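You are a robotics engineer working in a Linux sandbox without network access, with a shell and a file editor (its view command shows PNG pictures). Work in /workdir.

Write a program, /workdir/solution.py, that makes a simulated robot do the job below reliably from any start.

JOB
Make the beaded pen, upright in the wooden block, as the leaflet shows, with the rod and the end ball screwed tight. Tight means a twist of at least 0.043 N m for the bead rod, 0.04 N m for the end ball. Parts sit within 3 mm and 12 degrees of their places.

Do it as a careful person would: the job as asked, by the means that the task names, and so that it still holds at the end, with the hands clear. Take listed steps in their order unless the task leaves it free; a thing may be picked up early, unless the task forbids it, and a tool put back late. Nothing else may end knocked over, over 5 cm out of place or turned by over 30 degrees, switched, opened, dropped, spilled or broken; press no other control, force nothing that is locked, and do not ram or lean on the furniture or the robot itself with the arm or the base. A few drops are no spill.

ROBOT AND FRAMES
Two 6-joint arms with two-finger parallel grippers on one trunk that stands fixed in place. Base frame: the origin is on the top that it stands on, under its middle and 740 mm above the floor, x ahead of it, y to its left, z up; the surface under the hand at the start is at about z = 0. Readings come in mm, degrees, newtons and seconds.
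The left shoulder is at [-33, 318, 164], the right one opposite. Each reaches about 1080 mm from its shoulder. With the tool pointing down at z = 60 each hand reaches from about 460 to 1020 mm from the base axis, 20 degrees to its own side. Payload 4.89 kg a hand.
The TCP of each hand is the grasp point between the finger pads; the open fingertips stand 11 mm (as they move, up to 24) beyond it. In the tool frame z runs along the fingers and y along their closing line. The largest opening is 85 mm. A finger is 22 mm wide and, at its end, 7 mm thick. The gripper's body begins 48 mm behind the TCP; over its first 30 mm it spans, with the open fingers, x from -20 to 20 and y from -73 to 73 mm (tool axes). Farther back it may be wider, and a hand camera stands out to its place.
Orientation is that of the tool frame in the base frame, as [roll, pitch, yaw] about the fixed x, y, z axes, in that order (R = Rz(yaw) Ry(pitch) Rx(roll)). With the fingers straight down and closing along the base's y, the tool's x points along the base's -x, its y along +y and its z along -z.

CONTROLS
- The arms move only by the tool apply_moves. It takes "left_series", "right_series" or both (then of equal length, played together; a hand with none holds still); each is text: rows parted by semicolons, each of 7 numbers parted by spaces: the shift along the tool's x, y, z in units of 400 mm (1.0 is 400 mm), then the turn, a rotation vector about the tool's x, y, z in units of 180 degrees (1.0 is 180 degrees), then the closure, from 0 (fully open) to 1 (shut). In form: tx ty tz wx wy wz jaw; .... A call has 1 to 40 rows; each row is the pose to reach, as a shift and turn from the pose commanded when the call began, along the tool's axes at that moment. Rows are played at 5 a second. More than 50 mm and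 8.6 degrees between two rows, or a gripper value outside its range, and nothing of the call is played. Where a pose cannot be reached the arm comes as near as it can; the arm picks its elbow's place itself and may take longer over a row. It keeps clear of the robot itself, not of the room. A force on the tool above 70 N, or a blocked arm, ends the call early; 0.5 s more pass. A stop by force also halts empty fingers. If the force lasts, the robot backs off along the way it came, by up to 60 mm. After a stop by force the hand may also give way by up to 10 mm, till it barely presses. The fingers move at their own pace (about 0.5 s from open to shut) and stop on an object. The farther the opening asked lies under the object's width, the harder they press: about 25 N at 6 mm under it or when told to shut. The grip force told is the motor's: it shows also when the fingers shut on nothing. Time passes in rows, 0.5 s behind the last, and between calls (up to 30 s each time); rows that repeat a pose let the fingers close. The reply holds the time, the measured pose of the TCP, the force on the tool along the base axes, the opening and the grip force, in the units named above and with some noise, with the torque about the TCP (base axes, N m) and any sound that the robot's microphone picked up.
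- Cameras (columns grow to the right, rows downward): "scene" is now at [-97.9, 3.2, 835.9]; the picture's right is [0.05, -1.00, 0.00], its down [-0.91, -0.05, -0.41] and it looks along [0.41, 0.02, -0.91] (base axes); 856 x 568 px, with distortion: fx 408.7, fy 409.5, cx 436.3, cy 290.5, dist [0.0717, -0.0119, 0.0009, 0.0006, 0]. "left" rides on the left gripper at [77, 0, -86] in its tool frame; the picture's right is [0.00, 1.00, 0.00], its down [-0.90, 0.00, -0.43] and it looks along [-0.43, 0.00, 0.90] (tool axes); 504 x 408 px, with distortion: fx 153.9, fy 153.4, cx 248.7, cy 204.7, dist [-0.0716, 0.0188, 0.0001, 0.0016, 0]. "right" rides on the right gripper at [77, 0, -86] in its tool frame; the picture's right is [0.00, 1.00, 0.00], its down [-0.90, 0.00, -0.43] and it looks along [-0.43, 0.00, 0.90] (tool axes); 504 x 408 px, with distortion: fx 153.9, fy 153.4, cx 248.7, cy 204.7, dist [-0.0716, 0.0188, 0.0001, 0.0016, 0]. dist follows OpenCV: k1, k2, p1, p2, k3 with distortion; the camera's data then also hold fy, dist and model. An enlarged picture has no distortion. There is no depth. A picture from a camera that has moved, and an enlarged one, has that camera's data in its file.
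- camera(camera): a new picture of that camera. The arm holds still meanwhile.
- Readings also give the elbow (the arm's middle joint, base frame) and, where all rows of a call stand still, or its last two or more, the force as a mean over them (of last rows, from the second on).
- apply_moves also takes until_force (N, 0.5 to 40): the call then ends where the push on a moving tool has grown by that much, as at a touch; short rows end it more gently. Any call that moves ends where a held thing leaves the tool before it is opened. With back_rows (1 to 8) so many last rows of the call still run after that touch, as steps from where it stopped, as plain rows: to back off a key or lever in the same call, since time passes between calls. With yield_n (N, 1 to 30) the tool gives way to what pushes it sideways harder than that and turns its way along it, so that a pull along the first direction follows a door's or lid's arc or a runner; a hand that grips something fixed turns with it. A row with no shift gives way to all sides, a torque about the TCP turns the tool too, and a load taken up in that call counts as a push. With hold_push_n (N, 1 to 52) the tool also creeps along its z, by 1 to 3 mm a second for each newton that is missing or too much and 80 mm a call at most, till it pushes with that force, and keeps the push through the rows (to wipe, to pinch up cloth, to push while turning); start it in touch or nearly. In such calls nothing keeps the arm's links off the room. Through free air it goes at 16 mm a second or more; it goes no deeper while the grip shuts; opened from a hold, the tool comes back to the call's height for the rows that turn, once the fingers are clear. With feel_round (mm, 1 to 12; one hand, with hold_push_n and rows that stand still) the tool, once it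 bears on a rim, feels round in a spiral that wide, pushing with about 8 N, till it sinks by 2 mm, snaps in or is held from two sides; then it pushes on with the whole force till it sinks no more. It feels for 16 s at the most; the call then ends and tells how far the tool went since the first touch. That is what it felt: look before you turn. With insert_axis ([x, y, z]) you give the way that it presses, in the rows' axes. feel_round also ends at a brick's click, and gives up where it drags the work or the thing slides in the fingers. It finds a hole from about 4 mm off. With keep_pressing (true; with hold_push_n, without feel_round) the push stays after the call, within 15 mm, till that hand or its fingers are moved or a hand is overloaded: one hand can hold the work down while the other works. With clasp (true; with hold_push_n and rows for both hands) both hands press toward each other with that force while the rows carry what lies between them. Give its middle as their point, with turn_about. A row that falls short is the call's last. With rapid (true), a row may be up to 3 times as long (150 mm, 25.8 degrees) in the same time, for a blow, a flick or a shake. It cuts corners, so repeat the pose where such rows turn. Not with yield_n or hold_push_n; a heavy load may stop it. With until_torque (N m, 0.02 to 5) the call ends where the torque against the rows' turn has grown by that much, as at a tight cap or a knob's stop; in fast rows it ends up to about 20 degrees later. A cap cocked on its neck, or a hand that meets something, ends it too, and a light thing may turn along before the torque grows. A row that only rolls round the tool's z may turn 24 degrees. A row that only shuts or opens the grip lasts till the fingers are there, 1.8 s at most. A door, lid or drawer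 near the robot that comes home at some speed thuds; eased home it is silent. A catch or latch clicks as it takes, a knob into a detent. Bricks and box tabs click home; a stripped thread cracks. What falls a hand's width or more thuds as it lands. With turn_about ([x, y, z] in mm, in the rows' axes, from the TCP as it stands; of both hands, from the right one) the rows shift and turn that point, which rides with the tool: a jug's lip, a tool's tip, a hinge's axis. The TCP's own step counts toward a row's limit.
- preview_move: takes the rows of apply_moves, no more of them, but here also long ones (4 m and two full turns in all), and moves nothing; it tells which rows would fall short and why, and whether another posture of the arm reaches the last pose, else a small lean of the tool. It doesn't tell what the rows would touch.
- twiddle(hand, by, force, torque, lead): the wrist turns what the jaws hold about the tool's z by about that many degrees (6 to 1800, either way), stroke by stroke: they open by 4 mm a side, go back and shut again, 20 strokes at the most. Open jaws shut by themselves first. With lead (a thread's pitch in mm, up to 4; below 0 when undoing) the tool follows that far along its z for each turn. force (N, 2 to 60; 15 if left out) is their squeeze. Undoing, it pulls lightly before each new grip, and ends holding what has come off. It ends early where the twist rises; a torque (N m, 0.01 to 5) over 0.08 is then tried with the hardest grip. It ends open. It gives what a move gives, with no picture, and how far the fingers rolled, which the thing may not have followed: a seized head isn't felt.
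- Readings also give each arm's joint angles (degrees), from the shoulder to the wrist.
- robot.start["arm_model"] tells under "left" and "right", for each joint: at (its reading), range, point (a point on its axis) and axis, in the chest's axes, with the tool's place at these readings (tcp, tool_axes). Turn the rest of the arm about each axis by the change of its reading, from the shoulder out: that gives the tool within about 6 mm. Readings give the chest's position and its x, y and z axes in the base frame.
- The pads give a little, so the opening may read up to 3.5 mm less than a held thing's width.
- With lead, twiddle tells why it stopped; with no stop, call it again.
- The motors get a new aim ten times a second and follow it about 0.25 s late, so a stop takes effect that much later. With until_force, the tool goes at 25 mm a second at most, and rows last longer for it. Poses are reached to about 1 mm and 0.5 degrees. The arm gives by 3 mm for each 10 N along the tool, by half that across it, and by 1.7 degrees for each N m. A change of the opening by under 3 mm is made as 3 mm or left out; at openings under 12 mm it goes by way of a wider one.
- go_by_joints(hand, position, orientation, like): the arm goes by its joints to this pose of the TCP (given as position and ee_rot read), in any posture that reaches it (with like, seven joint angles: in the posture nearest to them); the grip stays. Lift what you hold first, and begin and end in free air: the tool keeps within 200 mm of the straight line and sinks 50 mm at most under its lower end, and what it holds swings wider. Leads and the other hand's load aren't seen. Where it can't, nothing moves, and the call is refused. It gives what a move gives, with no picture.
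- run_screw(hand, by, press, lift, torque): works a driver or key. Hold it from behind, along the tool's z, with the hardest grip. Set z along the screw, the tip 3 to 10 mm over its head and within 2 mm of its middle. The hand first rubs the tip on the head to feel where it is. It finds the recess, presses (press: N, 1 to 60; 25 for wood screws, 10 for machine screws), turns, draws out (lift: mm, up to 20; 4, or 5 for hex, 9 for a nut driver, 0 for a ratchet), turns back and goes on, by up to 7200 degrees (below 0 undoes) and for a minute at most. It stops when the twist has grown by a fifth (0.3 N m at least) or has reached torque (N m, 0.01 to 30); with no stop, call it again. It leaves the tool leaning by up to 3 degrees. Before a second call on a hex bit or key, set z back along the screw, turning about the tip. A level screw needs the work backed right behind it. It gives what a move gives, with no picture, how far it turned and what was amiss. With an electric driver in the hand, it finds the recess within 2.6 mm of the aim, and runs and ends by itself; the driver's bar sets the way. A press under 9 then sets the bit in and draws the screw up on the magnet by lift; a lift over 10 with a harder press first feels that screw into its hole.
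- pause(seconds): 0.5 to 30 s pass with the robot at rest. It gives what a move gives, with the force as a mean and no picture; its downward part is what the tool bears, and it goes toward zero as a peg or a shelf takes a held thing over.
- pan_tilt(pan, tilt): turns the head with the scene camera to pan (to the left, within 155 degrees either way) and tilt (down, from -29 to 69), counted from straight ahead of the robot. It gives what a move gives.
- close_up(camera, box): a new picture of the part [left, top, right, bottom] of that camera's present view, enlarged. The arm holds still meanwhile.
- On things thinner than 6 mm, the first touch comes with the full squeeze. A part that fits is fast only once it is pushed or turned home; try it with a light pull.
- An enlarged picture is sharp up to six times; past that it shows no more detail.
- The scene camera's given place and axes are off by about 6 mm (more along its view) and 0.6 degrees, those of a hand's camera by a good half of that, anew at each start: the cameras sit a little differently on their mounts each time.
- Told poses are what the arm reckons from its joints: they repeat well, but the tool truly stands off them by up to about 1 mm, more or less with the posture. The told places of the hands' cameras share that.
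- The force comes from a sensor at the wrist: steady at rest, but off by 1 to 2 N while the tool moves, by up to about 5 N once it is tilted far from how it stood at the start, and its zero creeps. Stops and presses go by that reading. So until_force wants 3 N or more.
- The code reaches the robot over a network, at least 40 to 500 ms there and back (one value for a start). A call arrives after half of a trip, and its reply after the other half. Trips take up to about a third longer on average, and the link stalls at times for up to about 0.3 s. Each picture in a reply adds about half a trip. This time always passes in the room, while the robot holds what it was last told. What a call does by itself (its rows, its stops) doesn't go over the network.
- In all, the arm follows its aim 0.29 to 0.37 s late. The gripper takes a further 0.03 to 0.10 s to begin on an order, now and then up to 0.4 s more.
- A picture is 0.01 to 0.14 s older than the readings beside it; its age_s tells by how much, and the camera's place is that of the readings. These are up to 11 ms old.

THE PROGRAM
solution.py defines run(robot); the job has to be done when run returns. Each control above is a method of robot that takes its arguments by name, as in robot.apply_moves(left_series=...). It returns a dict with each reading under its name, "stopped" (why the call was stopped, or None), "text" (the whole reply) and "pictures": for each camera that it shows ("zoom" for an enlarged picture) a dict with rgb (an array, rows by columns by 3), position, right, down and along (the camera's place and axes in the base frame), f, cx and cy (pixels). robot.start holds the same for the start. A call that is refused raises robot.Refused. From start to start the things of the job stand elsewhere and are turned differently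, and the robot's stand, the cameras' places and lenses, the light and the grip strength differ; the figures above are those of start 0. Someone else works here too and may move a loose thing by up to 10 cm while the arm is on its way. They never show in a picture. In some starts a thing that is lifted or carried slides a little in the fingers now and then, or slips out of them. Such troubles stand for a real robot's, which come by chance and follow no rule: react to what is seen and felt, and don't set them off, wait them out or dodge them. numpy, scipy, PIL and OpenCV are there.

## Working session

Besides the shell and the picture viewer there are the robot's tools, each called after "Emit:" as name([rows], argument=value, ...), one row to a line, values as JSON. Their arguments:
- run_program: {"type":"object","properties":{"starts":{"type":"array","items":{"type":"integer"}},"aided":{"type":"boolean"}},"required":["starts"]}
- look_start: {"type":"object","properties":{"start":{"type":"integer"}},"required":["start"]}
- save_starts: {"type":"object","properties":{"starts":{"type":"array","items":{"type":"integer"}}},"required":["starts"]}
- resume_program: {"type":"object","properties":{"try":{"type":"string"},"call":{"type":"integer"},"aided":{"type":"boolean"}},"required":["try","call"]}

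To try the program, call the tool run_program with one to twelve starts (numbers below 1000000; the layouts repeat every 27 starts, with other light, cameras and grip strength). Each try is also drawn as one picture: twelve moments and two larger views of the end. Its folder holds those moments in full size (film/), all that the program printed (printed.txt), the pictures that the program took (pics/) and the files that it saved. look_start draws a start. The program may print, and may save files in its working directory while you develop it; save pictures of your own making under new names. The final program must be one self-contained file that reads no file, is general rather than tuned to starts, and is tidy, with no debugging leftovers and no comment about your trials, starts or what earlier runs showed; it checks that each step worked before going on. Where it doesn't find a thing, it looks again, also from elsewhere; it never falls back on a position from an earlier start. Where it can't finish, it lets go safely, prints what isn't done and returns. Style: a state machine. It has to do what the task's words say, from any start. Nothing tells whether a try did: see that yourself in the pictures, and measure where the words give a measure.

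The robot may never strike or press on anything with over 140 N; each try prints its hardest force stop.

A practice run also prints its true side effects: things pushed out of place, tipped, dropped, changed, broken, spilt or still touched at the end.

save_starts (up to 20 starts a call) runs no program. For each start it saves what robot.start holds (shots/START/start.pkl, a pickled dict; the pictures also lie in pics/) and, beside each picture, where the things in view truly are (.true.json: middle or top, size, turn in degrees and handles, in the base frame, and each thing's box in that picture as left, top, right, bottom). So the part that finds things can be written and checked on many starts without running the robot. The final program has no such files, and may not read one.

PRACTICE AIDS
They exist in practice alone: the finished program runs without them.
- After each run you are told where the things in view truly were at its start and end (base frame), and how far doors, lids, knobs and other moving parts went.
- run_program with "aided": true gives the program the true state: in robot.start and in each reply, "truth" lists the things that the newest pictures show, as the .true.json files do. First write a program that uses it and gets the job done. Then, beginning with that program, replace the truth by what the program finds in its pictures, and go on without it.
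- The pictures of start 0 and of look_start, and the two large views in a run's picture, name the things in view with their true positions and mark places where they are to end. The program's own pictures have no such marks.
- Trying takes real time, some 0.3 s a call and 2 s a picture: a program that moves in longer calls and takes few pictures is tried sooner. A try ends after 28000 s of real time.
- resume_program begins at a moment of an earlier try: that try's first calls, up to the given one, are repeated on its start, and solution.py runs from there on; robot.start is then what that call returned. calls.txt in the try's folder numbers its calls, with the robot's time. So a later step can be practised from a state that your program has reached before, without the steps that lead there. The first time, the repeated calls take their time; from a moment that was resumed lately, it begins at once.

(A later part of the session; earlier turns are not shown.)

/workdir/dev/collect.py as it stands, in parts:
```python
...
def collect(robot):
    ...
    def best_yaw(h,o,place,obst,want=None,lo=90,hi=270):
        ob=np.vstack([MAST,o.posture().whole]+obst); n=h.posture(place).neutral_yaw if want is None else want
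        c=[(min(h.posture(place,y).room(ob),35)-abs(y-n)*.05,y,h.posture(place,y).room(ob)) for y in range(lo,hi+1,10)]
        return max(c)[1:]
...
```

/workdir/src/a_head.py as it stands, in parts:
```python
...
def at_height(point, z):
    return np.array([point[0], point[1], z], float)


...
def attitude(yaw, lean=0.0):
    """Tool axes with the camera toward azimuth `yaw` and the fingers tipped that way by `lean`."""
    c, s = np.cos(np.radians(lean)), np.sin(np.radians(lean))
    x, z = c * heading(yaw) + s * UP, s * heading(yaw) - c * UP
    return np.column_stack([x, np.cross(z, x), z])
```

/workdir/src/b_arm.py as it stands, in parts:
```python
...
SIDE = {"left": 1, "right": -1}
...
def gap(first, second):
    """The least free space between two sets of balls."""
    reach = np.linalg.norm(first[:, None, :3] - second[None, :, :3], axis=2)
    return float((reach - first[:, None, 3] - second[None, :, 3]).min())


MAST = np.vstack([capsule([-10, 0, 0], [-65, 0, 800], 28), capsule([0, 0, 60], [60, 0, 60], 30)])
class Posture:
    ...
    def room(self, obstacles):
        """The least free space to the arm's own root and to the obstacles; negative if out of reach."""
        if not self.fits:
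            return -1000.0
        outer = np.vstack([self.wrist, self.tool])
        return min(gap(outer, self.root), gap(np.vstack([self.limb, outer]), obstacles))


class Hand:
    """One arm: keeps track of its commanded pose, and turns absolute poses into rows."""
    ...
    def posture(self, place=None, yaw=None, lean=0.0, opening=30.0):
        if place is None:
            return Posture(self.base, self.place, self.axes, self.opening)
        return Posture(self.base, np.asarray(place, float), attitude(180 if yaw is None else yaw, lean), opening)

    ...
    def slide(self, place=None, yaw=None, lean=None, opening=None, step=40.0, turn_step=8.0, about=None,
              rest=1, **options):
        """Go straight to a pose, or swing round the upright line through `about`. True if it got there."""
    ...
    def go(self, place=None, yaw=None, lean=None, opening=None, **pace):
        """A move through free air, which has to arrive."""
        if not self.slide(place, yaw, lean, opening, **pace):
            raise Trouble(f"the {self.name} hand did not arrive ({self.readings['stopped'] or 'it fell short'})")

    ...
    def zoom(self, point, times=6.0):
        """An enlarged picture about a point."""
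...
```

```bash
cd /workdir && cat src/a_head.py src/b_arm.py src/c_view.py
```

```text
"""Assemble the beaded pen in its wooden block.

Lengths are in mm, angles in degrees, and places in the base frame unless said otherwise.
"""
import cv2
import numpy as np
from scipy.optimize import least_squares, minimize
from scipy.spatial.transform import Rotation

UP = np.array([0.0, 0.0, 1.0])


class Trouble(Exception):
    """A step did not work out; the message says what was seen or felt."""


def heading(azimuth):
    a = np.radians(azimuth)
    return np.array([np.cos(a), np.sin(a), 0.0])


def at_height(point, z):
    return np.array([point[0], point[1], z], float)


def unit(v):
    return v / np.linalg.norm(v)


def apart(a, b):
    """Distance between two points as seen from above."""
    return float(np.hypot(a[0] - b[0], a[1] - b[1]))


def attitude(yaw, lean=0.0):
    """Tool axes with the camera toward azimuth `yaw` and the fingers tipped that way by `lean`."""
    c, s = np.cos(np.radians(lean)), np.sin(np.radians(lean))
    x, z = c * heading(yaw) + s * UP, s * heading(yaw) - c * UP
    return np.column_stack([x, np.cross(z, x), z])


# --------------------------------------------------------------------------- the arms

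SIDE = {"left": 1, "right": -1}
UPPER_ARM, FOREARM, WRIST_OFFSET, WRIST_LINK, TOOL_LENGTH = 425.0, 392.0, 134.0, 100.0, 242.0
FULL_OPENING = 85.0
FINGERTIP = 24.0
CAMERA_IN_TOOL = np.array([77.0, 0.0, -86.0])
CAMERA_AXES_IN_TOOL = np.array([[0, 1, 0], [-0.903, 0, -0.43], [-0.43, 0, 0.903]]).T


def capsule(a, b, radius):
    """A rounded bar as a chain of balls: rows of x, y, z, radius."""
    a, b = np.asarray(a, float), np.asarray(b, float)
    count = int(np.linalg.norm(b - a) / max(0.6 * radius, 8.0)) + 2
    return np.column_stack([np.linspace(a, b, count), np.full(count, radius)])


def gap(first, second):
    """The least free space between two sets of balls."""
    reach = np.linalg.norm(first[:, None, :3] - second[None, :, :3], axis=2)
    return float((reach - first[:, None, 3] - second[None, :, 3]).min())


MAST = np.vstack([capsule([-10, 0, 0], [-65, 0, 800], 28), capsule([0, 0, 60], [60, 0, 60], 30)])


class Posture:
    """How an arm stands, elbow up, with its tool at a pose; `fits` tells if its joints allow it."""

    def __init__(self, base, place, axes, opening):
        side = np.sign(base[1])
        x, y, z = axes.T
        centre = place - TOOL_LENGTH * z
        reach = max(apart(centre, base), WRIST_OFFSET)
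        swing = np.arctan2(centre[1] - base[1], centre[0] - base[0]) + side * np.arcsin(WRIST_OFFSET / reach)
        ahead = heading(np.degrees(swing))
        inward = side * np.cross(ahead, UP)
        link = unit(side * np.cross(inward, z) + 1e-9)
        wrist = centre - WRIST_LINK * link - WRIST_OFFSET * inward
        out, rise = (wrist - base) @ ahead, wrist[2] - base[2]
        cos_elbow = (out ** 2 + rise ** 2 - UPPER_ARM ** 2 - FOREARM ** 2) / (2 * UPPER_ARM * FOREARM)
        bend = np.arccos(np.clip(cos_elbow, -1, 1))
        lift = np.arctan2(out, rise) - np.arctan2(FOREARM * np.sin(bend), UPPER_ARM + FOREARM * np.cos(bend))
        elbow = base + UPPER_ARM * (np.sin(lift) * ahead + np.cos(lift) * UP)
        pitch = np.degrees(lift + bend + np.arctan2(link[2], link @ ahead))
        roll = np.degrees(np.arctan2(np.cross(link, x) @ z, -link @ x))
        self.neutral_yaw = np.degrees(swing) + 180
        self.fits = (reach > WRIST_OFFSET + 10 and 12 < np.degrees(bend) < 160 and abs(np.degrees(lift)) < 90
                     and pitch > -60 and abs(z @ inward) < 0.975 and abs(roll) < 165)
        self.root = np.vstack([capsule(base - 160 * UP, base - 90 * UP, 72),
                               capsule(base - 40 * UP, base + 20 * UP, 60),
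                               capsule(base, base + 155 * inward, 60),
                               capsule(base + 138 * inward, elbow + 138 * inward, 50)])
        self.limb = np.vstack([capsule(elbow + 150 * inward, elbow + 10 * inward, 58), capsule(elbow, wrist, 42)])
        self.wrist = np.vstack([capsule(wrist - 10 * inward, wrist + WRIST_OFFSET * inward, 42),
                                capsule(centre - 120 * link, centre + 10 * link, 42),
                                capsule(centre - 20 * z, place - 105 * z, 42)])
        half = opening / 2
        self.tool = np.vstack([capsule(place - 70 * z - 38 * y, place - 70 * z + 38 * y, 26),
                               capsule(place - 92 * z + 80 * x, place - 100 * z + 40 * x, 27)]
                              + [capsule(place + 12 * z + s * (half + 4) * y, place - 45 * z + s * (half + 26) * y, 12)
                                 for s in (-1, 1)])
        self.whole = np.vstack([self.root, self.limb, self.wrist, self.tool])

    def room(self, obstacles):
        """The least free space to the arm's own root and to the obstacles; negative if out of reach."""
        if not self.fits:
            return -1000.0
        outer = np.vstack([self.wrist, self.tool])
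        return min(gap(outer, self.root), gap(np.vstack([self.limb, outer]), obstacles))


class Hand:
    """One arm: keeps track of its commanded pose, and turns absolute poses into rows."""

    def __init__(self, robot, name, readings):
        self.robot, self.name, self.readings = robot, name, readings
        self.base = np.array(robot.start["arm_model"][name]["point"][0]) + readings["chest position"]
        self.aim, self.aim_axes = self.place, self.axes
        self.jaw = float(np.clip(1 - self.opening / FULL_OPENING, 0, 1))
        self.camera_shift, self.camera_turn = np.zeros(3), np.eye(3)
        self.yaw = self.lean = 0.0
        self.take_bearings(self.posture().neutral_yaw)

    def reading(self, what):
        return np.array(self.readings[f"{self.name}_{what}"], float)

    @property
    def place(self):
        return self.reading("position")

    @property
    def axes(self):
        return Rotation.from_euler("xyz", self.reading("ee_rot"), degrees=True).as_matrix()

    @property
    def opening(self):
        return float(self.reading("opening"))

    def posture(self, place=None, yaw=None, lean=0.0, opening=30.0):
        if place is None:
            return Posture(self.base, self.place, self.axes, self.opening)
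        return Posture(self.base, np.asarray(place, float), attitude(180 if yaw is None else yaw, lean), opening)

    def take_bearings(self, near_yaw):
        """Set yaw and lean from the readings, with the yaw counted on from `near_yaw`."""
        _, y, z = self.axes.T
        yaw = np.degrees(np.arctan2(y[0], -y[1]))
        self.yaw = near_yaw + (yaw - near_yaw + 180) % 360 - 180
        self.lean = np.degrees(np.arctan2(z @ heading(yaw), -z[2]))

    def play(self, poses, **options):
        """Run one call through the (place, yaw, lean) poses. True if it got to the last one."""
        rows = []
        for place, yaw, lean in poses:
            shift = self.aim_axes.T @ (place - self.aim) / 400
            turn = Rotation.from_matrix(self.aim_axes.T @ attitude(yaw, lean)).as_rotvec() / np.pi
            rows.append(" ".join(f"{v:.6f}" for v in (*shift, *turn, self.jaw)))
        reply = self.robot.apply_moves(**{f"{self.name}_series": ";".join(rows)}, **options)
        self.readings.update(reply)
        place, yaw, lean = poses[-1]
        miss = Rotation.from_matrix(self.axes @ attitude(yaw, lean).T).as_rotvec()
        if reply["stopped"] or np.linalg.norm(self.place - place) > 4 or np.linalg.norm(miss) > 0.035:
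            self.aim, self.aim_axes = self.place, self.axes
            self.take_bearings((self.yaw + yaw) / 2)
            return False
        # The readings scatter about the commanded pose, so its estimate follows them only slowly.
        trust = 0.25 if np.linalg.norm(self.reading("contact_force")) < 3 else 0.0
        self.aim = place + trust * (self.place - place)
        self.aim_axes = Rotation.from_rotvec(trust * miss).as_matrix() @ attitude(yaw, lean)
        self.yaw, self.lean = yaw, lean
        return True

    def slide(self, place=None, yaw=None, lean=None, opening=None, step=40.0, turn_step=8.0, about=None,
              rest=1, **options):
        """Go straight to a pose, or swing round the upright line through `about`. True if it got there."""
        start = np.array([*self.aim, self.yaw, self.lean])
        goal = np.array([*(self.aim if place is None else place),
                         self.yaw if yaw is None else yaw, self.lean if lean is None else lean])
        if opening is not None:
            self.jaw = float(np.clip(1 - opening / FULL_OPENING, 0, 1))
        change = goal - start
        count = int(max(1, np.ceil(np.linalg.norm(change[:3]) / step), np.ceil(np.hypot(*change[3:]) / turn_step)))
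        poses = []
        for row in np.linspace(start, goal, count + 1)[1:]:
            if about is not None:
                row[:3] = about + Rotation.from_rotvec(UP * np.radians(row[3] - start[3])).apply(row[:3] - about)
            poses.append((row[:3], row[3], row[4]))
        per_call = int(min(36, 160 * count / max(np.hypot(*change[3:]), 1e-6)))
        for first in range(0, count, per_call):
            batch = poses[first:first + per_call]
            if not self.play(batch + batch[-1:] * rest, **options):
                return False
        return True

    def go(self, place=None, yaw=None, lean=None, opening=None, **pace):
        """A move through free air, which has to arrive."""
        if not self.slide(place, yaw, lean, opening, **pace):
            raise Trouble(f"the {self.name} hand did not arrive ({self.readings['stopped'] or 'it fell short'})")

    def feel(self, place, force=4.0, step=2.0):
        """Creep toward a place. True if something stopped the hand on the way."""
        return not self.slide(place, step=step, until_force=force)

    def set_fingers(self, opening):
        self.slide(opening=opening, rest=2)
        return self.opening

    def rest(self, seconds=0.5):
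        self.readings.update(self.robot.pause(seconds=seconds))

    def look(self):
        return View(self.robot.camera(camera=self.name)["pictures"][self.name], self)

    def zoom(self, point, times=6.0):
        """An enlarged picture about a point."""
        lens = self.robot.start["pictures"][self.name]
        height, width = lens["rgb"].shape[:2]
        seen = CAMERA_AXES_IN_TOOL.T @ (self.axes.T @ (point - self.place) - CAMERA_IN_TOOL)
        half = np.array([width, height]) / (2 * times)
        middle = np.clip(to_pixels(seen, lens), half, [width, height] - half)
        box = [int(round(v)) for v in (*(middle - half), *(middle + half))]
        return View(self.robot.close_up(camera=self.name, box=box)["pictures"]["zoom"], self)


# --------------------------------------------------------------------------- pictures


def to_pixels(seen, lens):
    """Pixels of points that are given in the camera's own axes."""
    x, y = np.moveaxis(seen[..., :2] / np.maximum(seen[..., 2:], 1.0), -1, 0)
    if "dist" in lens:
        k1, k2, p1, p2, k3 = lens["dist"]
        r2 = x * x + y * y
        radial = 1 + r2 * (k1 + r2 * (k2 + r2 * k3))
        x, y = (x * radial + 2 * p1 * x * y + p2 * (r2 + 2 * x * x),
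                y * radial + 2 * p2 * x * y + p1 * (r2 + 2 * y * y))
    return np.stack([lens["cx"] + lens["f"] * x, lens["cy"] + lens.get("fy", lens["f"]) * y], axis=-1)


def sample(image, pixels):
    """Bilinear values of an image at an N x 2 array of pixels, zero outside."""
    height, width = image.shape[:2]
    inside = (pixels >= 0).all(1) & (pixels[:, 0] < width - 1) & (pixels[:, 1] < height - 1)
    pixels = np.where(inside[:, None], pixels, 0)
    (u, v), (a, b) = pixels.astype(int).T, (pixels % 1).T[:, :, None]
    mixed = ((image[v, u] * (1 - a) + image[v, u + 1] * a) * (1 - b)
             + (image[v + 1, u] * (1 - a) + image[v + 1, u + 1] * a) * b)
    return mixed * inside[:, None]


class View:
    """A hand camera's picture with its corrected pose, and the tool's pose at that moment."""

    def __init__(self, picture, hand):
        self.lens = picture
        self.rgb = picture["rgb"].astype(np.float32)
        self.told_eye = np.array(picture["position"], float)
        self.told_axes = np.column_stack([picture[k] for k in ("right", "down", "along")])
        self.tool_place, self.tool_axes = hand.place, hand.axes
        self.correct(hand.camera_shift, hand.camera_turn)
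        smooth = cv2.GaussianBlur(np.sqrt(self.rgb), (0, 0), 1.1)
        self.slopes = np.dstack([cv2.Sobel(smooth, cv2.CV_32F, *d, ksize=3) / 8 for d in ((1, 0), (0, 1))])

    def correct(self, shift, turn):
        self.eye, self.axes = self.told_eye + self.told_axes @ shift, self.told_axes @ turn

    def pixels(self, points):
        return to_pixels((np.asarray(points, float) - self.eye) @ self.axes, self.lens)

    def ray(self, pixel):
        """The line of sight through a pixel of an enlarged picture."""
        lens = self.lens
        return unit(self.axes @ [(pixel[0] - lens["cx"]) / lens["f"], (pixel[1] - lens["cy"]) / lens["f"], 1])

    def on_level(self, point, z):
        """Where the line of sight through a point meets the height z."""
        return self.eye + (point - self.eye) * (z - self.eye[2]) / (point[2] - self.eye[2])

    def in_tool(self, point):
        return self.tool_axes.T @ (point - self.tool_place)

    def from_tool(self, point):
        return self.tool_place + self.tool_axes @ point

    def trace(self, curves):
        """Pixels and unit normals along curves in space."""
        points, normals = [], []
        for curve in curves:
            line = self.pixels(curve)
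            along = np.gradient(line, axis=0)
            points.append(line)
            normals.append(along[:, ::-1] * [1, -1] / (np.linalg.norm(along, axis=1, keepdims=True) + 1e-9))
        return np.vstack(points), np.vstack(normals)

    @staticmethod
    def edginess(slopes, nx, ny):
        """0 to 1: how clearly an edge with that normal shows."""
        gx, gy = slopes[..., :3], slopes[..., 3:]
        across = np.linalg.norm(gx * nx + gy * ny, axis=-1)
        along = np.linalg.norm(gx * ny - gy * nx, axis=-1)
        strength = np.maximum(across - along, 0)
        return strength / (strength + 0.25)

    def match(self, curves):
        """0 to 1: how well the picture's edges follow the curves."""
        points, normals = self.trace(curves)
        return float(self.edginess(sample(self.slopes, points), normals[:, :1], normals[:, 1:]).mean())

    def find(self, outline, guess, radius):
        """Fit outline(point, eye) within `radius` of a guess, at its height. Gives the point and the match."""
        guess = np.asarray(guess, float)
        points, normals = self.trace(outline(guess, self.eye))
        span = int(radius * self.lens["f"] / np.linalg.norm(guess - self.eye)) + 1
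        margin = 2 * span + 1
        padded = np.pad(self.slopes, ((margin, margin), (margin, margin), (0, 0)))
        votes = np.zeros((margin, margin))
        for (u, v), normal in zip(np.round(points).astype(int) + span + 1, normals):
            window = padded[max(v, 0):v + margin, max(u, 0):u + margin]
            if window.shape[:2] == votes.shape:
                votes += self.edginess(window, *normal)
        row, column = np.unravel_index(votes.argmax(), votes.shape)
        rough = self.on_level(self.eye + self.ray(self.pixels(guess) + [column - span, row - span]), guess[2])
        best = minimize(lambda d: -self.match(outline(rough + [*d, 0], self.eye)), [0, 0], method="Nelder-Mead",
                        options={"initial_simplex": [[0, 0], [0.2, 0], [0, 0.2]], "xatol": 0.01, "fatol": 1e-3})
        return rough + [*best.x, 0], -best.fun

    def plan(self, corner, shape, z, pitch):
        """The picture as a map of the level z: rows run along x and columns along y from `corner`."""
        i, j = np.indices(shape)
        grid = self.pixels(np.dstack([corner[0] + pitch * i, corner[1] + pitch * j, np.full(shape, z)]))
        return cv2.remap(self.rgb, grid.astype(np.float32), None, cv2.INTER_LINEAR, borderValue=(0, 0, 0))


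def crossing(sightings):
    """The point nearest to the lines of sight of (view, point) pairs, and their worst miss."""
    across = [np.eye(3) - np.outer(d, d) for d in (unit(point - view.eye) for view, point in sightings)]
    eyes = [view.eye for view, _ in sightings]
    point = np.linalg.solve(sum(across), sum(a @ eye for a, eye in zip(across, eyes)))
    return point, max(np.linalg.norm(a @ (point - eye)) for a, eye in zip(across, eyes))


def ring(centre, radius, eye, start=-180, end=180):
    """An arc of a level circle; angle 0 is the side nearest to the eye."""
    near = np.arctan2(eye[1] - centre[1], eye[0] - centre[0])
    a = near + np.radians(np.linspace(start, end, max(5, int(radius * (end - start) / 35))))
    return centre + radius * np.column_stack([np.cos(a), np.sin(a), 0 * a])


def flanks(top, radius, length, eye):
    """The two edges of an upright cylinder that hangs down from `top`."""
    across = radius * unit(np.cross(UP, eye - top))
    return [np.linspace(top + s * across, top + s * across - length * UP, max(4, int(length))) for s in (-1, 1)]


def globe(centre, radius, eye):
    """The outline of a ball."""
    sight = unit(centre - eye)
    across = unit(np.cross(UP, sight))
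    a = np.linspace(0, 2 * np.pi, 64)[:, None]
    return centre + radius * (np.cos(a) * across + np.sin(a) * np.cross(sight, across))
```

```bash
cd /workdir && cat dev/rec.py dev/collect.py; cat dev/mont.py dev/last.sh
```

```text
# ---- dev recorder
import pickle, time as _time
_REC=[]; _TAG=['']
_V0=View.__init__
def _vinit(self,picture,hand):
    _V0(self,picture,hand)
    import sys
    names=[]; f=sys._getframe(2)
    while f and len(names)<4: names.append(f.f_code.co_name); f=f.f_back
    pic=dict(picture); pic['rgb']=cv2.imencode('.png',picture['rgb'])[1]
    self.idx=len(_REC)
    _REC.append(dict(pic=pic,hand=hand.name,place=hand.place,axes=hand.axes,shift=hand.camera_shift,turn=hand.camera_turn,w=hand.opening,tag=_TAG[0],who=names,time=hand.readings.get('time'),truth=hand.readings.get('truth')))
View.__init__=_vinit
def _dump(): pickle.dump(_REC,open('views.pkl','wb'))
def run(robot):
    try: collect(robot)
    finally: _dump()
def collect(robot):
    rd=dict(robot.start); H={n:Hand(robot,n,rd) for n in SIDE}; L,R=H['left'],H['right']
    TH={}
    def upd(tr):
        for t in tr or []:
            k=t['name']
            if k in('pink bead','gold spacer'):
                k2=[q for q in TH if q.startswith(k) and apart(TH[q]['centre'],t['centre'])<20]
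                k=k2[0] if k2 else k+str(sum(q.startswith(k) for q in TH))
            if k in TH and apart(TH[k]['centre'],t['centre'])>3: print('MOVED',k,TH[k]['centre'],t['centre'],rd['time'])
            TH[k]=t
    upd(rd['truth'])
    def park(h):
        s=SIDE[h.name]; h.go(at_height(h.aim,max(h.aim[2],400))); h.go([200,s*170,520],180-s*45); h.go([20,s*240,570],180-s*70)
        print('park',h.name,rd[h.name+'_joint angles'])
    def P(k,z): upd(rd.get('truth')); return at_height(TH[k]['centre'],z)
    def best_yaw(h,o,place,obst,want=None,lo=90,hi=270):
        ob=np.vstack([MAST,o.posture().whole]+obst); n=h.posture(place).neutral_yaw if want is None else want
        c=[(min(h.posture(place,y).room(ob),35)-abs(y-n)*.05,y,h.posture(place,y).room(ob)) for y in range(lo,hi+1,10)]
        return max(c)[1:]
    for h in H.values(): h.go(at_height(h.aim,400),opening=30)
    park(R)
    for h,o in ((L,R),(R,L)):
        s=SIDE[h.name]
        if h is R: h.go([200,s*170,520],180-s*45)
        h.go([290,-30,400],180,rest=2); _TAG[0]='survey'; h.look()
        B=P('wooden pen block',46)
        n=h.posture(B+[0,0,50]).neutral_yaw
        for dy,z,off in ((0,200,(0,0)),(-100,130,(10,0)),(-100,85,(0,0)),(0,85,(0,20)),(0,130,(40,-30)),(100,85,(0,0)),(100,160,(-10,30))):
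            yaw=n+dy; B=P('wooden pen block',46)
            h.go(at_height(B,z)+attitude(yaw)@[*off,0],yaw,rest=2); _TAG[0]=('hole',B); h.zoom(B)
        h.go(at_height(h.aim,235))
        if h is L:
            C=P('big teal bead',32); h.go(at_height(C,235)+[30,30,0],130,rest=2); _TAG[0]=('beadboard',dict(TH)); h.zoom(C,2.2)
            keys=[(k,TH[k]['centre'][2]) for k in TH if k[-4:]=='bead' and k[:3] not in('red','bla') or k[:-1] in('pink bead','gold spacer')]
        else:
            C=(P('short pen barrel',40)+P('end ball',40))/2; h.go(at_height(C,235)+[30,-30,0],230,rest=2); _TAG[0]=('partsboard',dict(TH)); h.zoom(C,2.0)
            keys=[('short pen barrel',89),('brass ink cartridge',96),('bead rod',114),('end ball',32)]
        for k,z in keys:
            p=P(k,z); pen=[capsule(at_height(B,46),at_height(B,180),9)]
            yaw,room=best_yaw(h,o,p+[0,0,18],pen)
            if room<25: print(k,p,'yaw',yaw,'room',round(room))
            if h is R: h.go(at_height(h.aim,170)); h.go(at_height(p,170),yaw)
            else: h.go(at_height(h.aim,max(h.aim[2],90))); h.go(at_height(p,h.aim[2]),yaw)
            h.go(p+[0,0,42]); _TAG[0]=(k,p); h.zoom(p)
            if k[-1]!='1':
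                y2=yaw+(70 if yaw<180 else -70)
                if h.posture(p+[0,0,42],y2).room(np.vstack([MAST,o.posture().whole]))>25: h.go(yaw=y2); h.zoom(p)
            if h is L and k[-1] in '01' and k[0]=='g':
                ok=h.slide(p+[0,0,24]); 
                if not ok: print('short at',k,h.place,p)
        h.go(at_height(h.aim,235))
        if h is L: park(L)
    print('done',rd['time'])
import sys,cv2,numpy as np,glob
# usage: mont.py out cols scale files...
out,cols,sc=sys.argv[1],int(sys.argv[2]),float(sys.argv[3]); fs=sys.argv[4:]
ims=[cv2.imread(f) for f in fs]
H,W=ims[0].shape[:2]; W,H=int(W*sc),int(H*sc)
o=[]
for f,i in zip(fs,ims):
    i=cv2.resize(i,(W,H),interpolation=cv2.INTER_AREA if sc<1 else cv2.INTER_CUBIC); cv2.putText(i,f.split('/')[-1][:-4],(4,16),0,.5,(0,255,255),1); o.append(i)
while len(o)%cols:o.append(np.zeros((H,W,3),np.uint8))
cv2.imwrite(out,np.vstack([np.hstack(o[i:i+cols]) for i in range(0,len(o),cols)]))
ls -d /workdir/runs/* | tail -1
```

Emit:
run_program(starts=[2], aided=true)

```text
start 2: the program crashed; ended at 72 s after 39 calls; force stops 0; side effects: none; picture: runs/013_start2/film.png
truly, at the start (base frame, mm): wooden pen block middle [171.0, -177.0, 23.0], turned -95.0 degrees; short pen barrel middle [284.0, 81.0, 54.0], turned -65.0 degrees; brass ink cartridge middle [314.0, 18.0, 57.0], turned -65.0 degrees; pink bead middle [229.0, -292.0, 31.0], turned -85.0 degrees; gold spacer middle [294.0, -390.0, 28.0], turned -85.0 degrees; white bead middle [179.0, -349.0, 32.0], turned -85.0 degrees; big teal bead middle [234.0, -344.0, 34.0], turned -85.0 degrees; yellow bead middle [284.0, -287.0, 32.0], turned -85.0 degrees; gold spacer middle [175.0, -297.0, 28.0], turned -85.0 degrees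; pink bead middle [239.0, -395.0, 31.0], turned -85.0 degrees; bead rod middle [207.0, 45.0, 66.0], turned -65.0 degrees; end ball middle [236.0, -19.0, 32.0], turned -65.0 degrees; beaded pen leaflet middle [510.0, -111.0, 133.0], turned -87.0 degrees; pen parts board middle [262.0, 32.0, 24.0], turned -65.0 degrees; purple t-shirt middle [51.0, -840.0, 28.0], its own corners (two of the hem, then the upper outer ends) [[33.0, -903.0, 2.0], [120.0, -874.0, 2.0], [147.0, -844.0, 1.0], [-31.0, -884.0, 1.0]], the middle of its top edge [72.0, -740.0, 2.0], 20% lying open; mica tub middle [565.0, -770.0, 35.0], turned -74.0 degrees
truly, at the end (base frame, mm): wooden pen block middle [171.0, -177.0, 23.0], turned -95.0 degrees; short pen barrel middle [284.0, 81.0, 54.0], turned -65.0 degrees; pink bead middle [229.0, -292.0, 31.0], turned -85.0 degrees; gold spacer middle [294.0, -390.0, 28.0], turned -85.0 degrees; white bead middle [179.0, -349.0, 32.0], turned -85.0 degrees; big teal bead middle [234.0, -344.0, 34.0], turned -85.0 degrees; yellow bead middle [284.0, -287.0, 32.0], turned -85.0 degrees; gold spacer middle [175.0, -297.0, 28.0], turned -85.0 degrees; bead rod middle [207.0, 45.0, 66.0], turned -65.0 degrees; red bead middle [184.0, -401.0, 32.0], turned -85.0 degrees; bead board middle [234.0, -344.0, 16.0], turned -85.0 degrees; black bead middle [289.0, -338.0, 31.0], turned -85.0 degrees; beaded pen leaflet middle [510.0, -111.0, 133.0], turned -87.0 degrees; pen parts board middle [262.0, 32.0, 24.0], turned -65.0 degrees
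park right [55.7, -33.5, 0.0, 75.1, 41.7, 90.0, -14.4]
white bead [ 179. -349.   32.] yaw 110 room 12
Traceback (most recent call last):
  File "solution.py", line 380, in run
    try: collect(robot)
         ~~~~~~~^^^^^^^
  File "solution.py", line 425, in collect
    else: h.go(at_height(h.aim,max(h.aim[2],90))); h.go(at_height(p,h.aim[2]),yaw)
                                                   ~~~~^^^^^^^^^^^^^^^^^^^^^^^^^^^
  File "solution.py", line 200, in go
    raise Trouble(f"the {self.name} hand did not arrive ({self.readings['stopped'] or 'it fell short'})")
<run_path>.Trouble: the left hand did not arrive (it fell short)
```

```bash
cd /workdir && tail -5 runs/013_start2/calls.txt | cut -c1-900; ls runs/013_start2 runs/013_start2/film
```

```text
35 65.0 s apply_moves
36 65.4 s close_up
37 67.0 s apply_moves
38 68.4 s apply_moves
39 71.4 s apply_moves
runs/013_start2:
calls.txt
film
film.png
pics
printed.txt
solution.py
views.pkl

runs/013_start2/film:
00_0s.png
01_9s.png
02_17s.png
03_24s.png
04_29s.png
05_36s.png
06_45s.png
07_51s.png
08_56s.png
09_61s.png
10_67s.png
11_72s.png
```

View /workdir/runs/013_start2/film.png

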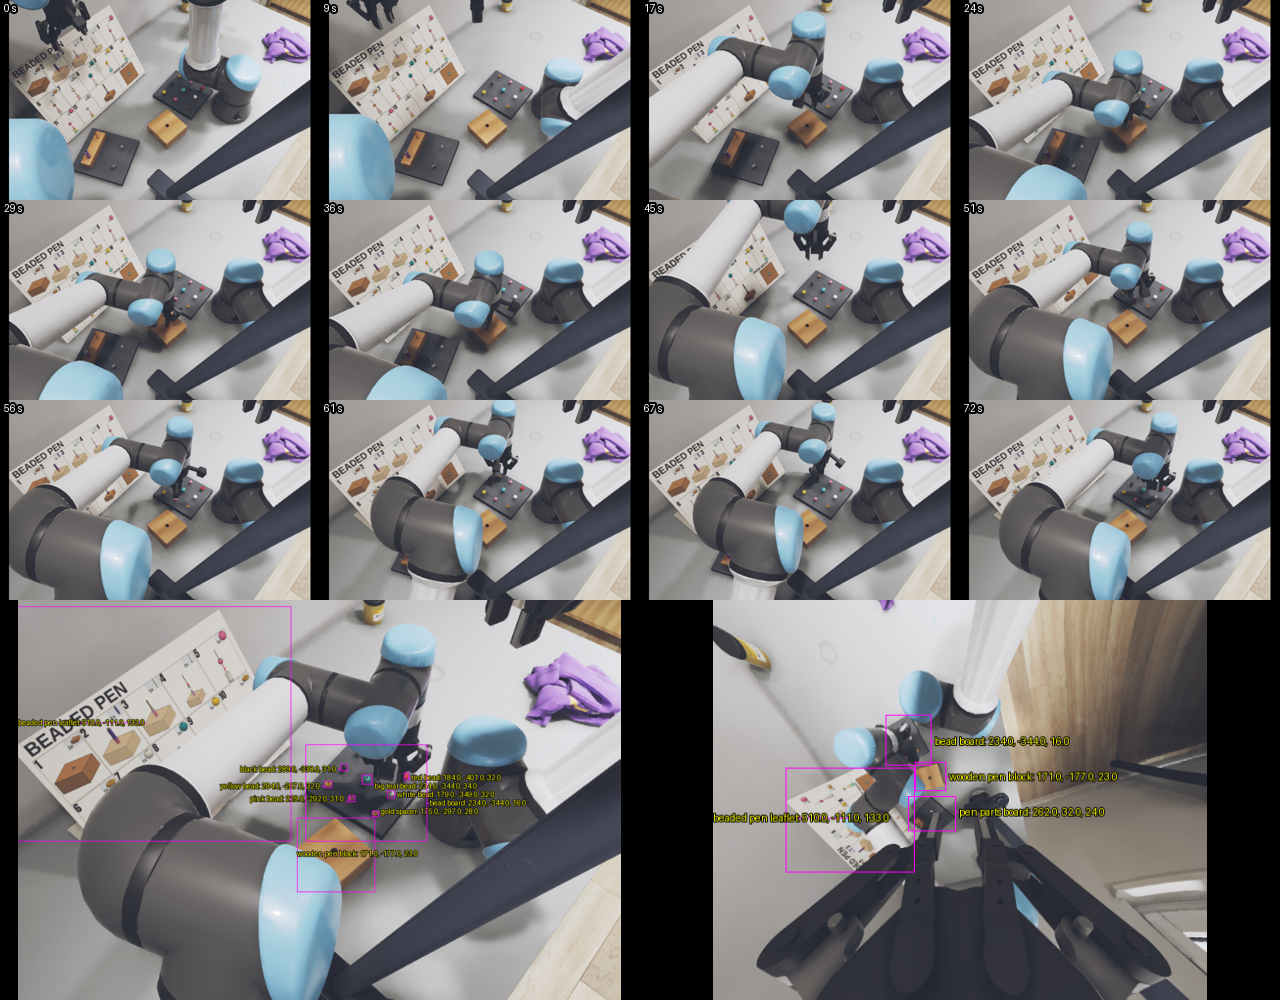

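```bash
cd /workdir && cat > dev/t1.py <<'EOF'
def run(robot):
    rd=dict(robot.start)
    print(rd['text'][:1200])
    if 'arm_model' not in rd: print('no model')
    H={n:Hand(robot,n,rd) for n in SIDE}; L,R=H['left'],H['right']
    print(L.base,R.base)
    def pv(h,place,yaw,lean=0):
        shift=h.aim_axes.T@(np.array(place,float)-h.aim)/400
        turn=Rotation.from_matrix(h.aim_axes.T@attitude(yaw,lean)).as_rotvec()/np.pi
        r=robot.preview_move(**{h.name+'_series':' '.join(f'{v:.5f}' for v in (*shift,*turn,h.jaw))})
        p=h.posture(place,yaw,lean); o=(R if h is L else L).posture()
        print(place,yaw,lean,{k:[round(gap(getattr(p,k),getattr(o,j))) for j in('root','limb','wrist','tool')]+[round(gap(getattr(p,k),MAST))] for k in('limb','wrist','tool')},r['text'][:260])
    for yaw in (110,150,200,250):
        pv(L,[179,-349,90],yaw)
    pv(L,[179,-349,50],110)
    pv(L,[179,-349,235],110)
EOF
cat src/a_head.py src/b_arm.py src/c_view.py dev/t1.py > solution.py
```

```text
(no output)
```

Emit:
resume_program(try="013_start2", call=39)

```text
start 2: the program ran to its end; ended at 74 s after 6 calls; force stops 0; side effects: none; picture: runs/014_start2/film.png
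truly, at the start (base frame, mm): wooden pen block middle [171.0, -177.0, 23.0], turned -95.0 degrees; short pen barrel middle [284.0, 81.0, 54.0], turned -65.0 degrees; brass ink cartridge middle [314.0, 18.0, 57.0], turned -65.0 degrees; pink bead middle [229.0, -292.0, 31.0], turned -85.0 degrees; gold spacer middle [294.0, -390.0, 28.0], turned -85.0 degrees; white bead middle [179.0, -349.0, 32.0], turned -85.0 degrees; big teal bead middle [234.0, -344.0, 34.0], turned -85.0 degrees; yellow bead middle [284.0, -287.0, 32.0], turned -85.0 degrees; gold spacer middle [175.0, -297.0, 28.0], turned -85.0 degrees; pink bead middle [239.0, -395.0, 31.0], turned -85.0 degrees; bead rod middle [207.0, 45.0, 66.0], turned -65.0 degrees; end ball middle [236.0, -19.0, 32.0], turned -65.0 degrees; beaded pen leaflet middle [510.0, -111.0, 133.0], turned -87.0 degrees; pen parts board middle [262.0, 32.0, 24.0], turned -65.0 degrees; purple t-shirt middle [51.0, -840.0, 28.0], its own corners (two of the hem, then the upper outer ends) [[33.0, -903.0, 2.0], [120.0, -874.0, 2.0], [147.0, -844.0, 1.0], [-31.0, -884.0, 1.0]], the middle of its top edge [72.0, -740.0, 2.0], 20% lying open; mica tub middle [565.0, -770.0, 35.0], turned -74.0 degrees
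truly, at the end (base frame, mm): wooden pen block middle [171.0, -177.0, 23.0], turned -95.0 degrees; short pen barrel middle [284.0, 81.0, 54.0], turned -65.0 degrees; brass ink cartridge middle [314.0, 18.0, 57.0], turned -65.0 degrees; pink bead middle [229.0, -292.0, 31.0], turned -85.0 degrees; gold spacer middle [294.0, -390.0, 28.0], turned -85.0 degrees; white bead middle [179.0, -349.0, 32.0], turned -85.0 degrees; big teal bead middle [234.0, -344.0, 34.0], turned -85.0 degrees; yellow bead middle [284.0, -287.0, 32.0], turned -85.0 degrees; gold spacer middle [175.0, -297.0, 28.0], turned -85.0 degrees; pink bead middle [239.0, -395.0, 31.0], turned -85.0 degrees; bead rod middle [207.0, 45.0, 66.0], turned -65.0 degrees; end ball middle [236.0, -19.0, 32.0], turned -65.0 degrees; red bead middle [184.0, -401.0, 32.0], turned -85.0 degrees; bead board middle [234.0, -344.0, 16.0], turned -85.0 degrees; black bead middle [289.0, -338.0, 31.0], turned -85.0 degrees; beaded pen leaflet middle [510.0, -111.0, 133.0], turned -87.0 degrees
ched as far as the arm can: row 10 (row 10: the arm would meet the other arm; short by 13.0 mm and 9.0 degrees)
right_position: [20.2, -240.2, 569.3]
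right_ee_rot: [-180.0, 0.0, -109.9]
right_contact_force: [0.8, 0.1, -0.3]
right_torque: [0.0, 0.12, 0.0]
right_opening: 30.0
right_gripper_force: 0.0
right_joint angles: [55.8, -33.5, 0.0, 75.1, 41.7, 90.0, -14.3]
right_elbow: [-77.9, -609.9, 519.0]
left joints allow a turn about the tool's z of: [0.0, 0.0]
chest position: [-0.2, 0.1, 164.0]
chest axes: [[1.0, 0.0, 0.0], [0.0, 1.0, 0.0], [0.0, 0.0, 1.0]]
[ 59.8 420.1 164. ] [  59.8 -419.9  164. ]
[179, -349, 90] 110 0 {'limb': [232, 437, 290, 253, 19], 'wrist': [37, 300, 279, 194, 222], 'tool': [16, 405, 441, 354, 256]} left hand would fall short: row 1 (row 1: the arm would meet the other arm; short by 13.0 mm and 9.0 degrees; no clear posture reaches the last pose from here; it does with the tool turned by [-5.0, 14.0, 0.0] degrees about the base axes)
[179, -349, 90] 150 0 {'limb': [232, 437, 290, 253, 19], 'wrist': [37, 300, 279, 194, 222], 'tool': [21, 401, 436, 348, 279]} left hand would fall short: row 1 (row 1: the arm would meet the other arm; short by 13.0 mm and 32.0 degrees; no clear posture reaches the last pose from here; it does with the tool turned by [-13.0, 7.0, 0.0] degrees about the base axes)
[179, -349, 90] 200 0 {'limb': [232, 437, 290, 253, 19], 'wrist': [37, 300, 279, 194, 222], 'tool': [-25, 363, 445, 360, 290]} left hand would fall short: row 1 (row 1: the arm would meet the other arm; short by 13.0 mm and 81.0 degrees; no clear posture reaches the last pose from here; it does with the tool turned by [-5.0, 14.0, 0.0] degrees about the base axes)
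[179, -349, 90] 250 0 {'limb': [232, 437, 290, 253, 19], 'wrist': [37, 300, 279, 194, 222], 'tool': [5, 363, 457, 374, 304]} left hand would fall short: row 1 (row 1: the arm would meet the other arm; short by 13.0 mm and 131.0 degrees; another posture of the arm reaches the last pose)
[179, -349, 50] 110 0 {'limb': [216, 464, 287, 259, 12], 'wrist': [37, 321, 317, 231, 220], 'tool': [14, 435, 480, 392, 243]} left hand would fall short: row 1 (row 1: the arm would meet the other arm; short by 42.0 mm and 9.0 degrees; no clear posture reaches the last pose from here; it does with the tool turned by [-5.0, 14.0, 0.0] degrees about the base axes)
[179, -349, 235] 110 0 {'limb': [317, 342, 233, 194, 36], 'wrist': [107, 205, 147, 77, 228], 'tool': [54, 311, 304, 219, 275]} every row is in reach
```

```bash
cd /workdir && cat > dev/bases.py <<'EOF'
import pickle,json,glob,numpy as np
for s in range(20):
    d=pickle.load(open(f'shots/{s}/start.pkl','rb'))
    m=d['arm_model']
    T={}
    for f in glob.glob(f'shots/{s}/pics/*.true.json'):
        j=json.load(open(f))
        for t in (j if isinstance(j,list) else j.get('things',j.get('truth'))): T[t['name']]=t
    c=lambda k: np.round(T[k]['centre'][:2]).astype(int).tolist() if k in T else None
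    print(s,np.round(m['left']['point'][0]),np.round(m['right']['point'][0]),np.round(d['chest position']),'scene',np.round(d['pictures']['scene']['position']),'block',c('wooden pen block'),'teal',c('big teal bead'),'parts',c('pen parts board'))
EOF
python3 dev/bases.py
```

```text
0 [ 60. 420.   0.] [  60. -420.    0.] [ -0.   0. 164.] scene [-98.   3. 836.] block [232, -26] teal [260, -211] parts None
1 [ 60. 420.   0.] [  60. -420.    0.] [  0.  -0. 164.] scene [-102.   14.  832.] block [194, 31] teal [287, -172] parts None
2 [ 60. 420.   0.] [  60. -420.    0.] [ -0.   0. 164.] scene [-134.  173.  865.] block [171, -177] teal [234, -344] parts [262, 32]
3 [ 60. 420.   0.] [  60. -420.    0.] [ -0.  -0. 164.] scene [  95. -859.  405.] block [282, 22] teal [311, -145] parts [341, 262]
4 [ 60. 420.   0.] [  60. -420.    0.] [  0.  -0. 164.] scene [ -35. -123. 1040.] block [281, 18] teal [380, -140] parts [355, 253]
5 [ 60. 420.   0.] [  60. -420.    0.] [ -0.  -0. 164.] scene [-299.  350.  670.] block [252, -99] teal [328, -271] parts [267, 107]
6 [ 60. 420.   0.] [  60. -420.    0.] [  0.  -0. 164.] scene [  13. -293. 1006.] block [227, -49] teal [302, -244] parts None
7 [ 60. 420.   0.] [  60. -420.    0.] [ -0.  -0. 164.] scene [  26. -742.  500.] block [265, 52] teal [322, -142] parts [322, 243]
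8 [ 60. 420.   0.] [  60. -420.    0.] [  0.   0. 164.] scene [-328.  378.  507.] block [233, -80] teal [286, -256] parts [288, 87]
9 [ 60. 420.   0.] [  60. -420.    0.] [  0.  -0. 164.] scene [-97. -11. 837.] block [166, -103] teal [247, -284] parts [225, 111]
10 [ 60. 420.   0.] [  60. -420.    0.] [ -0.   0. 164.] scene [  39. -148. 1077.] block [284, 22] teal [311, -183] parts [345, 194]
11 [ 60. 420.   0.] [  60. -420.    0.] [ -0.  -0. 164.] scene [  22.   72. 1042.] block [239, -89] teal [319, -246] parts None
12 [ 60. 420.   0.] [  60. -420.    0.] [  0.  -0. 164.] scene [ -31.  -50. 1058.] block [165, -7] teal [241, -219] parts None
13 [ 60. 420.   0.] [  60. -420.    0.] [ -0.   0. 164.] scene [ -81.   63. 1044.] block [156, -40] teal [241, -200] parts None
14 [ 60. 420.   0.] [  60. -420.    0.] [ -0.  -0. 164.] scene [  45. -154. 1049.] block [302, 36] teal [324, -157] parts [354, 240]
15 [ 60. 420.   0.] [  60. -420.    0.] [ -0.  -0. 164.] scene [   0.  -77. 1057.] block [216, -62] teal [311, -252] parts [294, 145]
16 [ 60. 420.   0.] [  60. -420.    0.] [  0.   0. 164.] scene [-129.  -10. 1062.] block [128, -57] teal [199, -251] parts [181, 170]
17 [ 60. 420.   0.] [  60. -420.    0.] [ -0.  -0. 164.] scene [-121.   20. 1442.] block [234, -19] teal [276, -188] parts [296, 214]
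18 [ 60. 420.   0.] [  60. -420.    0.] [ -0.   0. 164.] scene [-92.  -2. 841.] block [205, -47] teal [251, -252] parts None
19 [ 60. 420.   0.] [  60. -420.    0.] [ -0.  -0. 164.] scene [-94. -18. 841.] block [297, -113] teal [380, -281] parts [327, 107]
```

```bash
cd /workdir && cat > dev/t1.py <<'EOF'
def run(robot):
    rd=dict(robot.start)
    H={n:Hand(robot,n,rd) for n in SIDE}; L,R=H['left'],H['right']
    L.go(at_height(L.aim,235)); L.go([240,-300,235],110)
    def pv(h,poses):
        rows=[]
        for place,yaw,lean in poses:
            shift=h.aim_axes.T@(np.array(place,float)-h.aim)/400
            turn=Rotation.from_matrix(h.aim_axes.T@attitude(yaw,lean)).as_rotvec()/np.pi
            rows.append(' '.join(f'{v:.5f}' for v in (*shift,*turn,h.jaw)))
        r=robot.preview_move(**{h.name+'_series':';'.join(rows)})
        return r
    first=True
    for bead in ([179,-349,32],[184,-401,32],[175,-297,28]):
      for yaw,lean in ((30,0),(110,0),(30,-8),(30,-15),(30,-22),(70,-15),(70,-22),(210,8),(210,15),(210,22),(170,15),(170,22),(0,-15)):
        A=attitude(yaw,lean); p=np.array(bead)-16*A[:,2]
        r=pv(L,[(at_height(p,235),yaw,lean),(p,yaw,lean)])
        if first: print({k:v for k,v in r.items() if k!='pictures'}); first=False
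        q=L.posture(p,yaw,lean); o=R.posture()
        print(bead,yaw,lean,[round(gap(getattr(q,k),o.whole)) for k in('wrist','tool')],round(gap(q.limb,MAST)),r['text'][:130].replace('left hand would fall short:',''))
EOF
cat src/a_head.py src/b_arm.py src/c_view.py dev/t1.py > solution.py
```

```text
(no output)
```

Emit:
resume_program(try="013_start2", call=39)

```text
start 2: the program ran to its end; ended at 91 s after 41 calls; force stops 0; side effects: none; picture: runs/015_start2/film.png
truly, at the start (base frame, mm): wooden pen block middle [171.0, -177.0, 23.0], turned -95.0 degrees; short pen barrel middle [284.0, 81.0, 54.0], turned -65.0 degrees; brass ink cartridge middle [314.0, 18.0, 57.0], turned -65.0 degrees; pink bead middle [229.0, -292.0, 31.0], turned -85.0 degrees; gold spacer middle [294.0, -390.0, 28.0], turned -85.0 degrees; white bead middle [179.0, -349.0, 32.0], turned -85.0 degrees; big teal bead middle [234.0, -344.0, 34.0], turned -85.0 degrees; yellow bead middle [284.0, -287.0, 32.0], turned -85.0 degrees; gold spacer middle [175.0, -297.0, 28.0], turned -85.0 degrees; pink bead middle [239.0, -395.0, 31.0], turned -85.0 degrees; bead rod middle [207.0, 45.0, 66.0], turned -65.0 degrees; end ball middle [236.0, -19.0, 32.0], turned -65.0 degrees; beaded pen leaflet middle [510.0, -111.0, 133.0], turned -87.0 degrees; pen parts board middle [262.0, 32.0, 24.0], turned -65.0 degrees; purple t-shirt middle [51.0, -840.0, 28.0], its own corners (two of the hem, then the upper outer ends) [[33.0, -903.0, 2.0], [120.0, -874.0, 2.0], [147.0, -844.0, 1.0], [-31.0, -884.0, 1.0]], the middle of its top edge [72.0, -740.0, 2.0], 20% lying open; mica tub middle [565.0, -770.0, 35.0], turned -74.0 degrees
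truly, at the end (base frame, mm): wooden pen block middle [171.0, -177.0, 23.0], turned -95.0 degrees; pink bead middle [229.0, -292.0, 31.0], turned -85.0 degrees; gold spacer middle [294.0, -390.0, 28.0], turned -85.0 degrees; white bead middle [179.0, -349.0, 32.0], turned -85.0 degrees; big teal bead middle [234.0, -344.0, 34.0], turned -85.0 degrees; yellow bead middle [284.0, -287.0, 32.0], turned -85.0 degrees; gold spacer middle [175.0, -297.0, 28.0], turned -85.0 degrees; pink bead middle [239.0, -395.0, 31.0], turned -85.0 degrees; black bead middle [289.0, -338.0, 31.0], turned -85.0 degrees; bead board middle [234.0, -344.0, 16.0], turned -85.0 degrees; red bead middle [184.0, -401.0, 32.0], turned -85.0 degrees; beaded pen leaflet middle [510.0, -111.0, 133.0], turned -87.0 degrees; pen parts board middle [262.0, 32.0, 24.0], turned -65.0 degrees
74, 45] 45 every row is in reach
[179, -349, 32] 210 8 [54, -12] 24  row 2 (row 2: the arm would meet the other arm; short by 72.0 mm and 0.0 degrees; no clear posture rea
[179, -349, 32] 210 15 [68, 2] 34  row 2 (row 2: the arm would meet the other arm; short by 16.0 mm and 0.0 degrees; no clear posture rea
[179, -349, 32] 210 22 [82, 18] 44 every row is in reach
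[179, -349, 32] 170 15 [62, 19] 22 every row is in reach
[179, -349, 32] 170 22 [74, 28] 29 every row is in reach
[179, -349, 32] 0 -15 [64, 47] 26 every row is in reach
[184, -401, 32] 30 0 [24, 27] -10  row 2 (row 2: the arm would meet the other arm; short by 58.0 mm and 0.0 degrees; no clear posture rea
[184, -401, 32] 110 0 [24, 1] -10  row 2 (row 2: the arm would meet the other arm; short by 101.0 mm and 0.0 degrees; no clear posture re
[184, -401, 32] 30 -8 [39, 37] 5 every row is in reach
[184, -401, 32] 30 -15 [53, 37] 18 every row is in reach
[184, -401, 32] 30 -22 [67, 38] 30 every row is in reach
[184, -401, 32] 70 -15 [41, 19] 16 every row is in reach
[184, -401, 32] 70 -22 [51, 24] 25 every row is in reach
[184, -401, 32] 210 8 [39, -17] 5  row 2 (row 2: the arm would meet the other arm; short by 75.0 mm and 0.0 degrees; no clear posture rea
[184, -401, 32] 210 15 [53, -5] 18  row 2 (row 2: the arm would meet the other arm; short by 44.0 mm and 0.0 degrees; no clear posture rea
[184, -401, 32] 210 22 [67, 8] 30 every row is in reach
[184, -401, 32] 170 15 [54, -6] 10  row 2 (row 2: the arm would meet the other arm; short by 50.0 mm and 0.0 degrees; no clear posture rea
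[184, -401, 32] 170 22 [67, 7] 22  row 1 (row 1: joint 3 at its end (1 is at the shoulder); short by 7.0 mm and 3.0 degrees; another post
[184, -401, 32] 0 -15 [55, 41] 13 every row is in reach
[175, -297, 28] 30 0 [67, 68] 36 every row is in reach
[175, -297, 28] 110 0 [67, 43] 36 every row is in reach
[175, -297, 28] 30 -8 [83, 80] 46 every row is in reach
[175, -297, 28] 30 -15 [97, 81] 54 every row is in reach
[175, -297, 28] 30 -22 [108, 82] 62 every row is in reach
[175, -297, 28] 70 -15 [96, 79] 59 every row is in reach
[175, -297, 28] 70 -22 [107, 80] 66 every row is in reach
[175, -297, 28] 210 8 [83, 22] 46 every row is in reach
[175, -297, 28] 210 15 [97, 35] 54 every row is in reach
[175, -297, 28] 210 22 [108, 50] 62 every row is in reach
[175, -297, 28] 170 15 [86, 60] 40 every row is in reach
[175, -297, 28] 170 22 [94, 66] 44 every row is in reach
[175, -297, 28] 0 -15 [89, 68] 44 every row is in reach
```

```bash
cd /workdir && python3 - <<'EOF'
s=open('dev/collect.py').read()
a=s.index("    def best_yaw"); b=s.index("    for h in H.values(): h.go")
s=s[:a]+'''    def best_yaw(h,o,place,obst):
        other=o.posture().whole+[0,0,0,15]
        ob=np.vstack([MAST-[0,0,0,15],other]+obst); n=h.posture(place).neutral_yaw
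        c=[]
        for lean in (0,-10,-20):
            for y in range(-10,370,10):
                r=h.posture(place-16*attitude(y,lean)[:,2],y,lean).room(ob)
                c.append((min(r,30)-abs(y-n)*.03+lean*.5,y,lean,r))
        return max(c)[1:]
'''+s[b:]
a=s.index("            yaw,room=best_yaw"); b=s.index("        h.go(at_height(h.aim,235))\n        if h is L: park")
s=s[:a]+'''            yaw,lean,room=best_yaw(h,o,p,pen); Z=attitude(yaw,lean)[:,2]
            if room<25 or lean: print(k,p,'yaw',yaw,'lean',lean,'room',round(room))
            v=p-42*Z
            h.go(at_height(h.aim,170 if h is R else 130)); h.go(at_height(v,h.aim[2]),yaw,lean)
            h.go(v); _TAG[0]=(k,p); h.zoom(p)
            if k[-1]!='1' and not lean:
                y2=yaw+(70 if yaw<180 else -70)
                if h.posture(p+[0,0,42],y2).room(np.vstack([MAST,o.posture().whole]))>35 and h.slide(yaw=y2): h.zoom(p)
'''+s[b:]
s=s.replace("        h.go(at_height(h.aim,235))\n        if h is L: park","        h.go(at_height(h.aim,235),lean=0)\n        if h is L: park")
open('dev/collect.py','w').write(s)
EOF
cat src/a_head.py src/b_arm.py src/c_view.py dev/rec.py dev/collect.py > solution.py
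```

```text
(no output)
```

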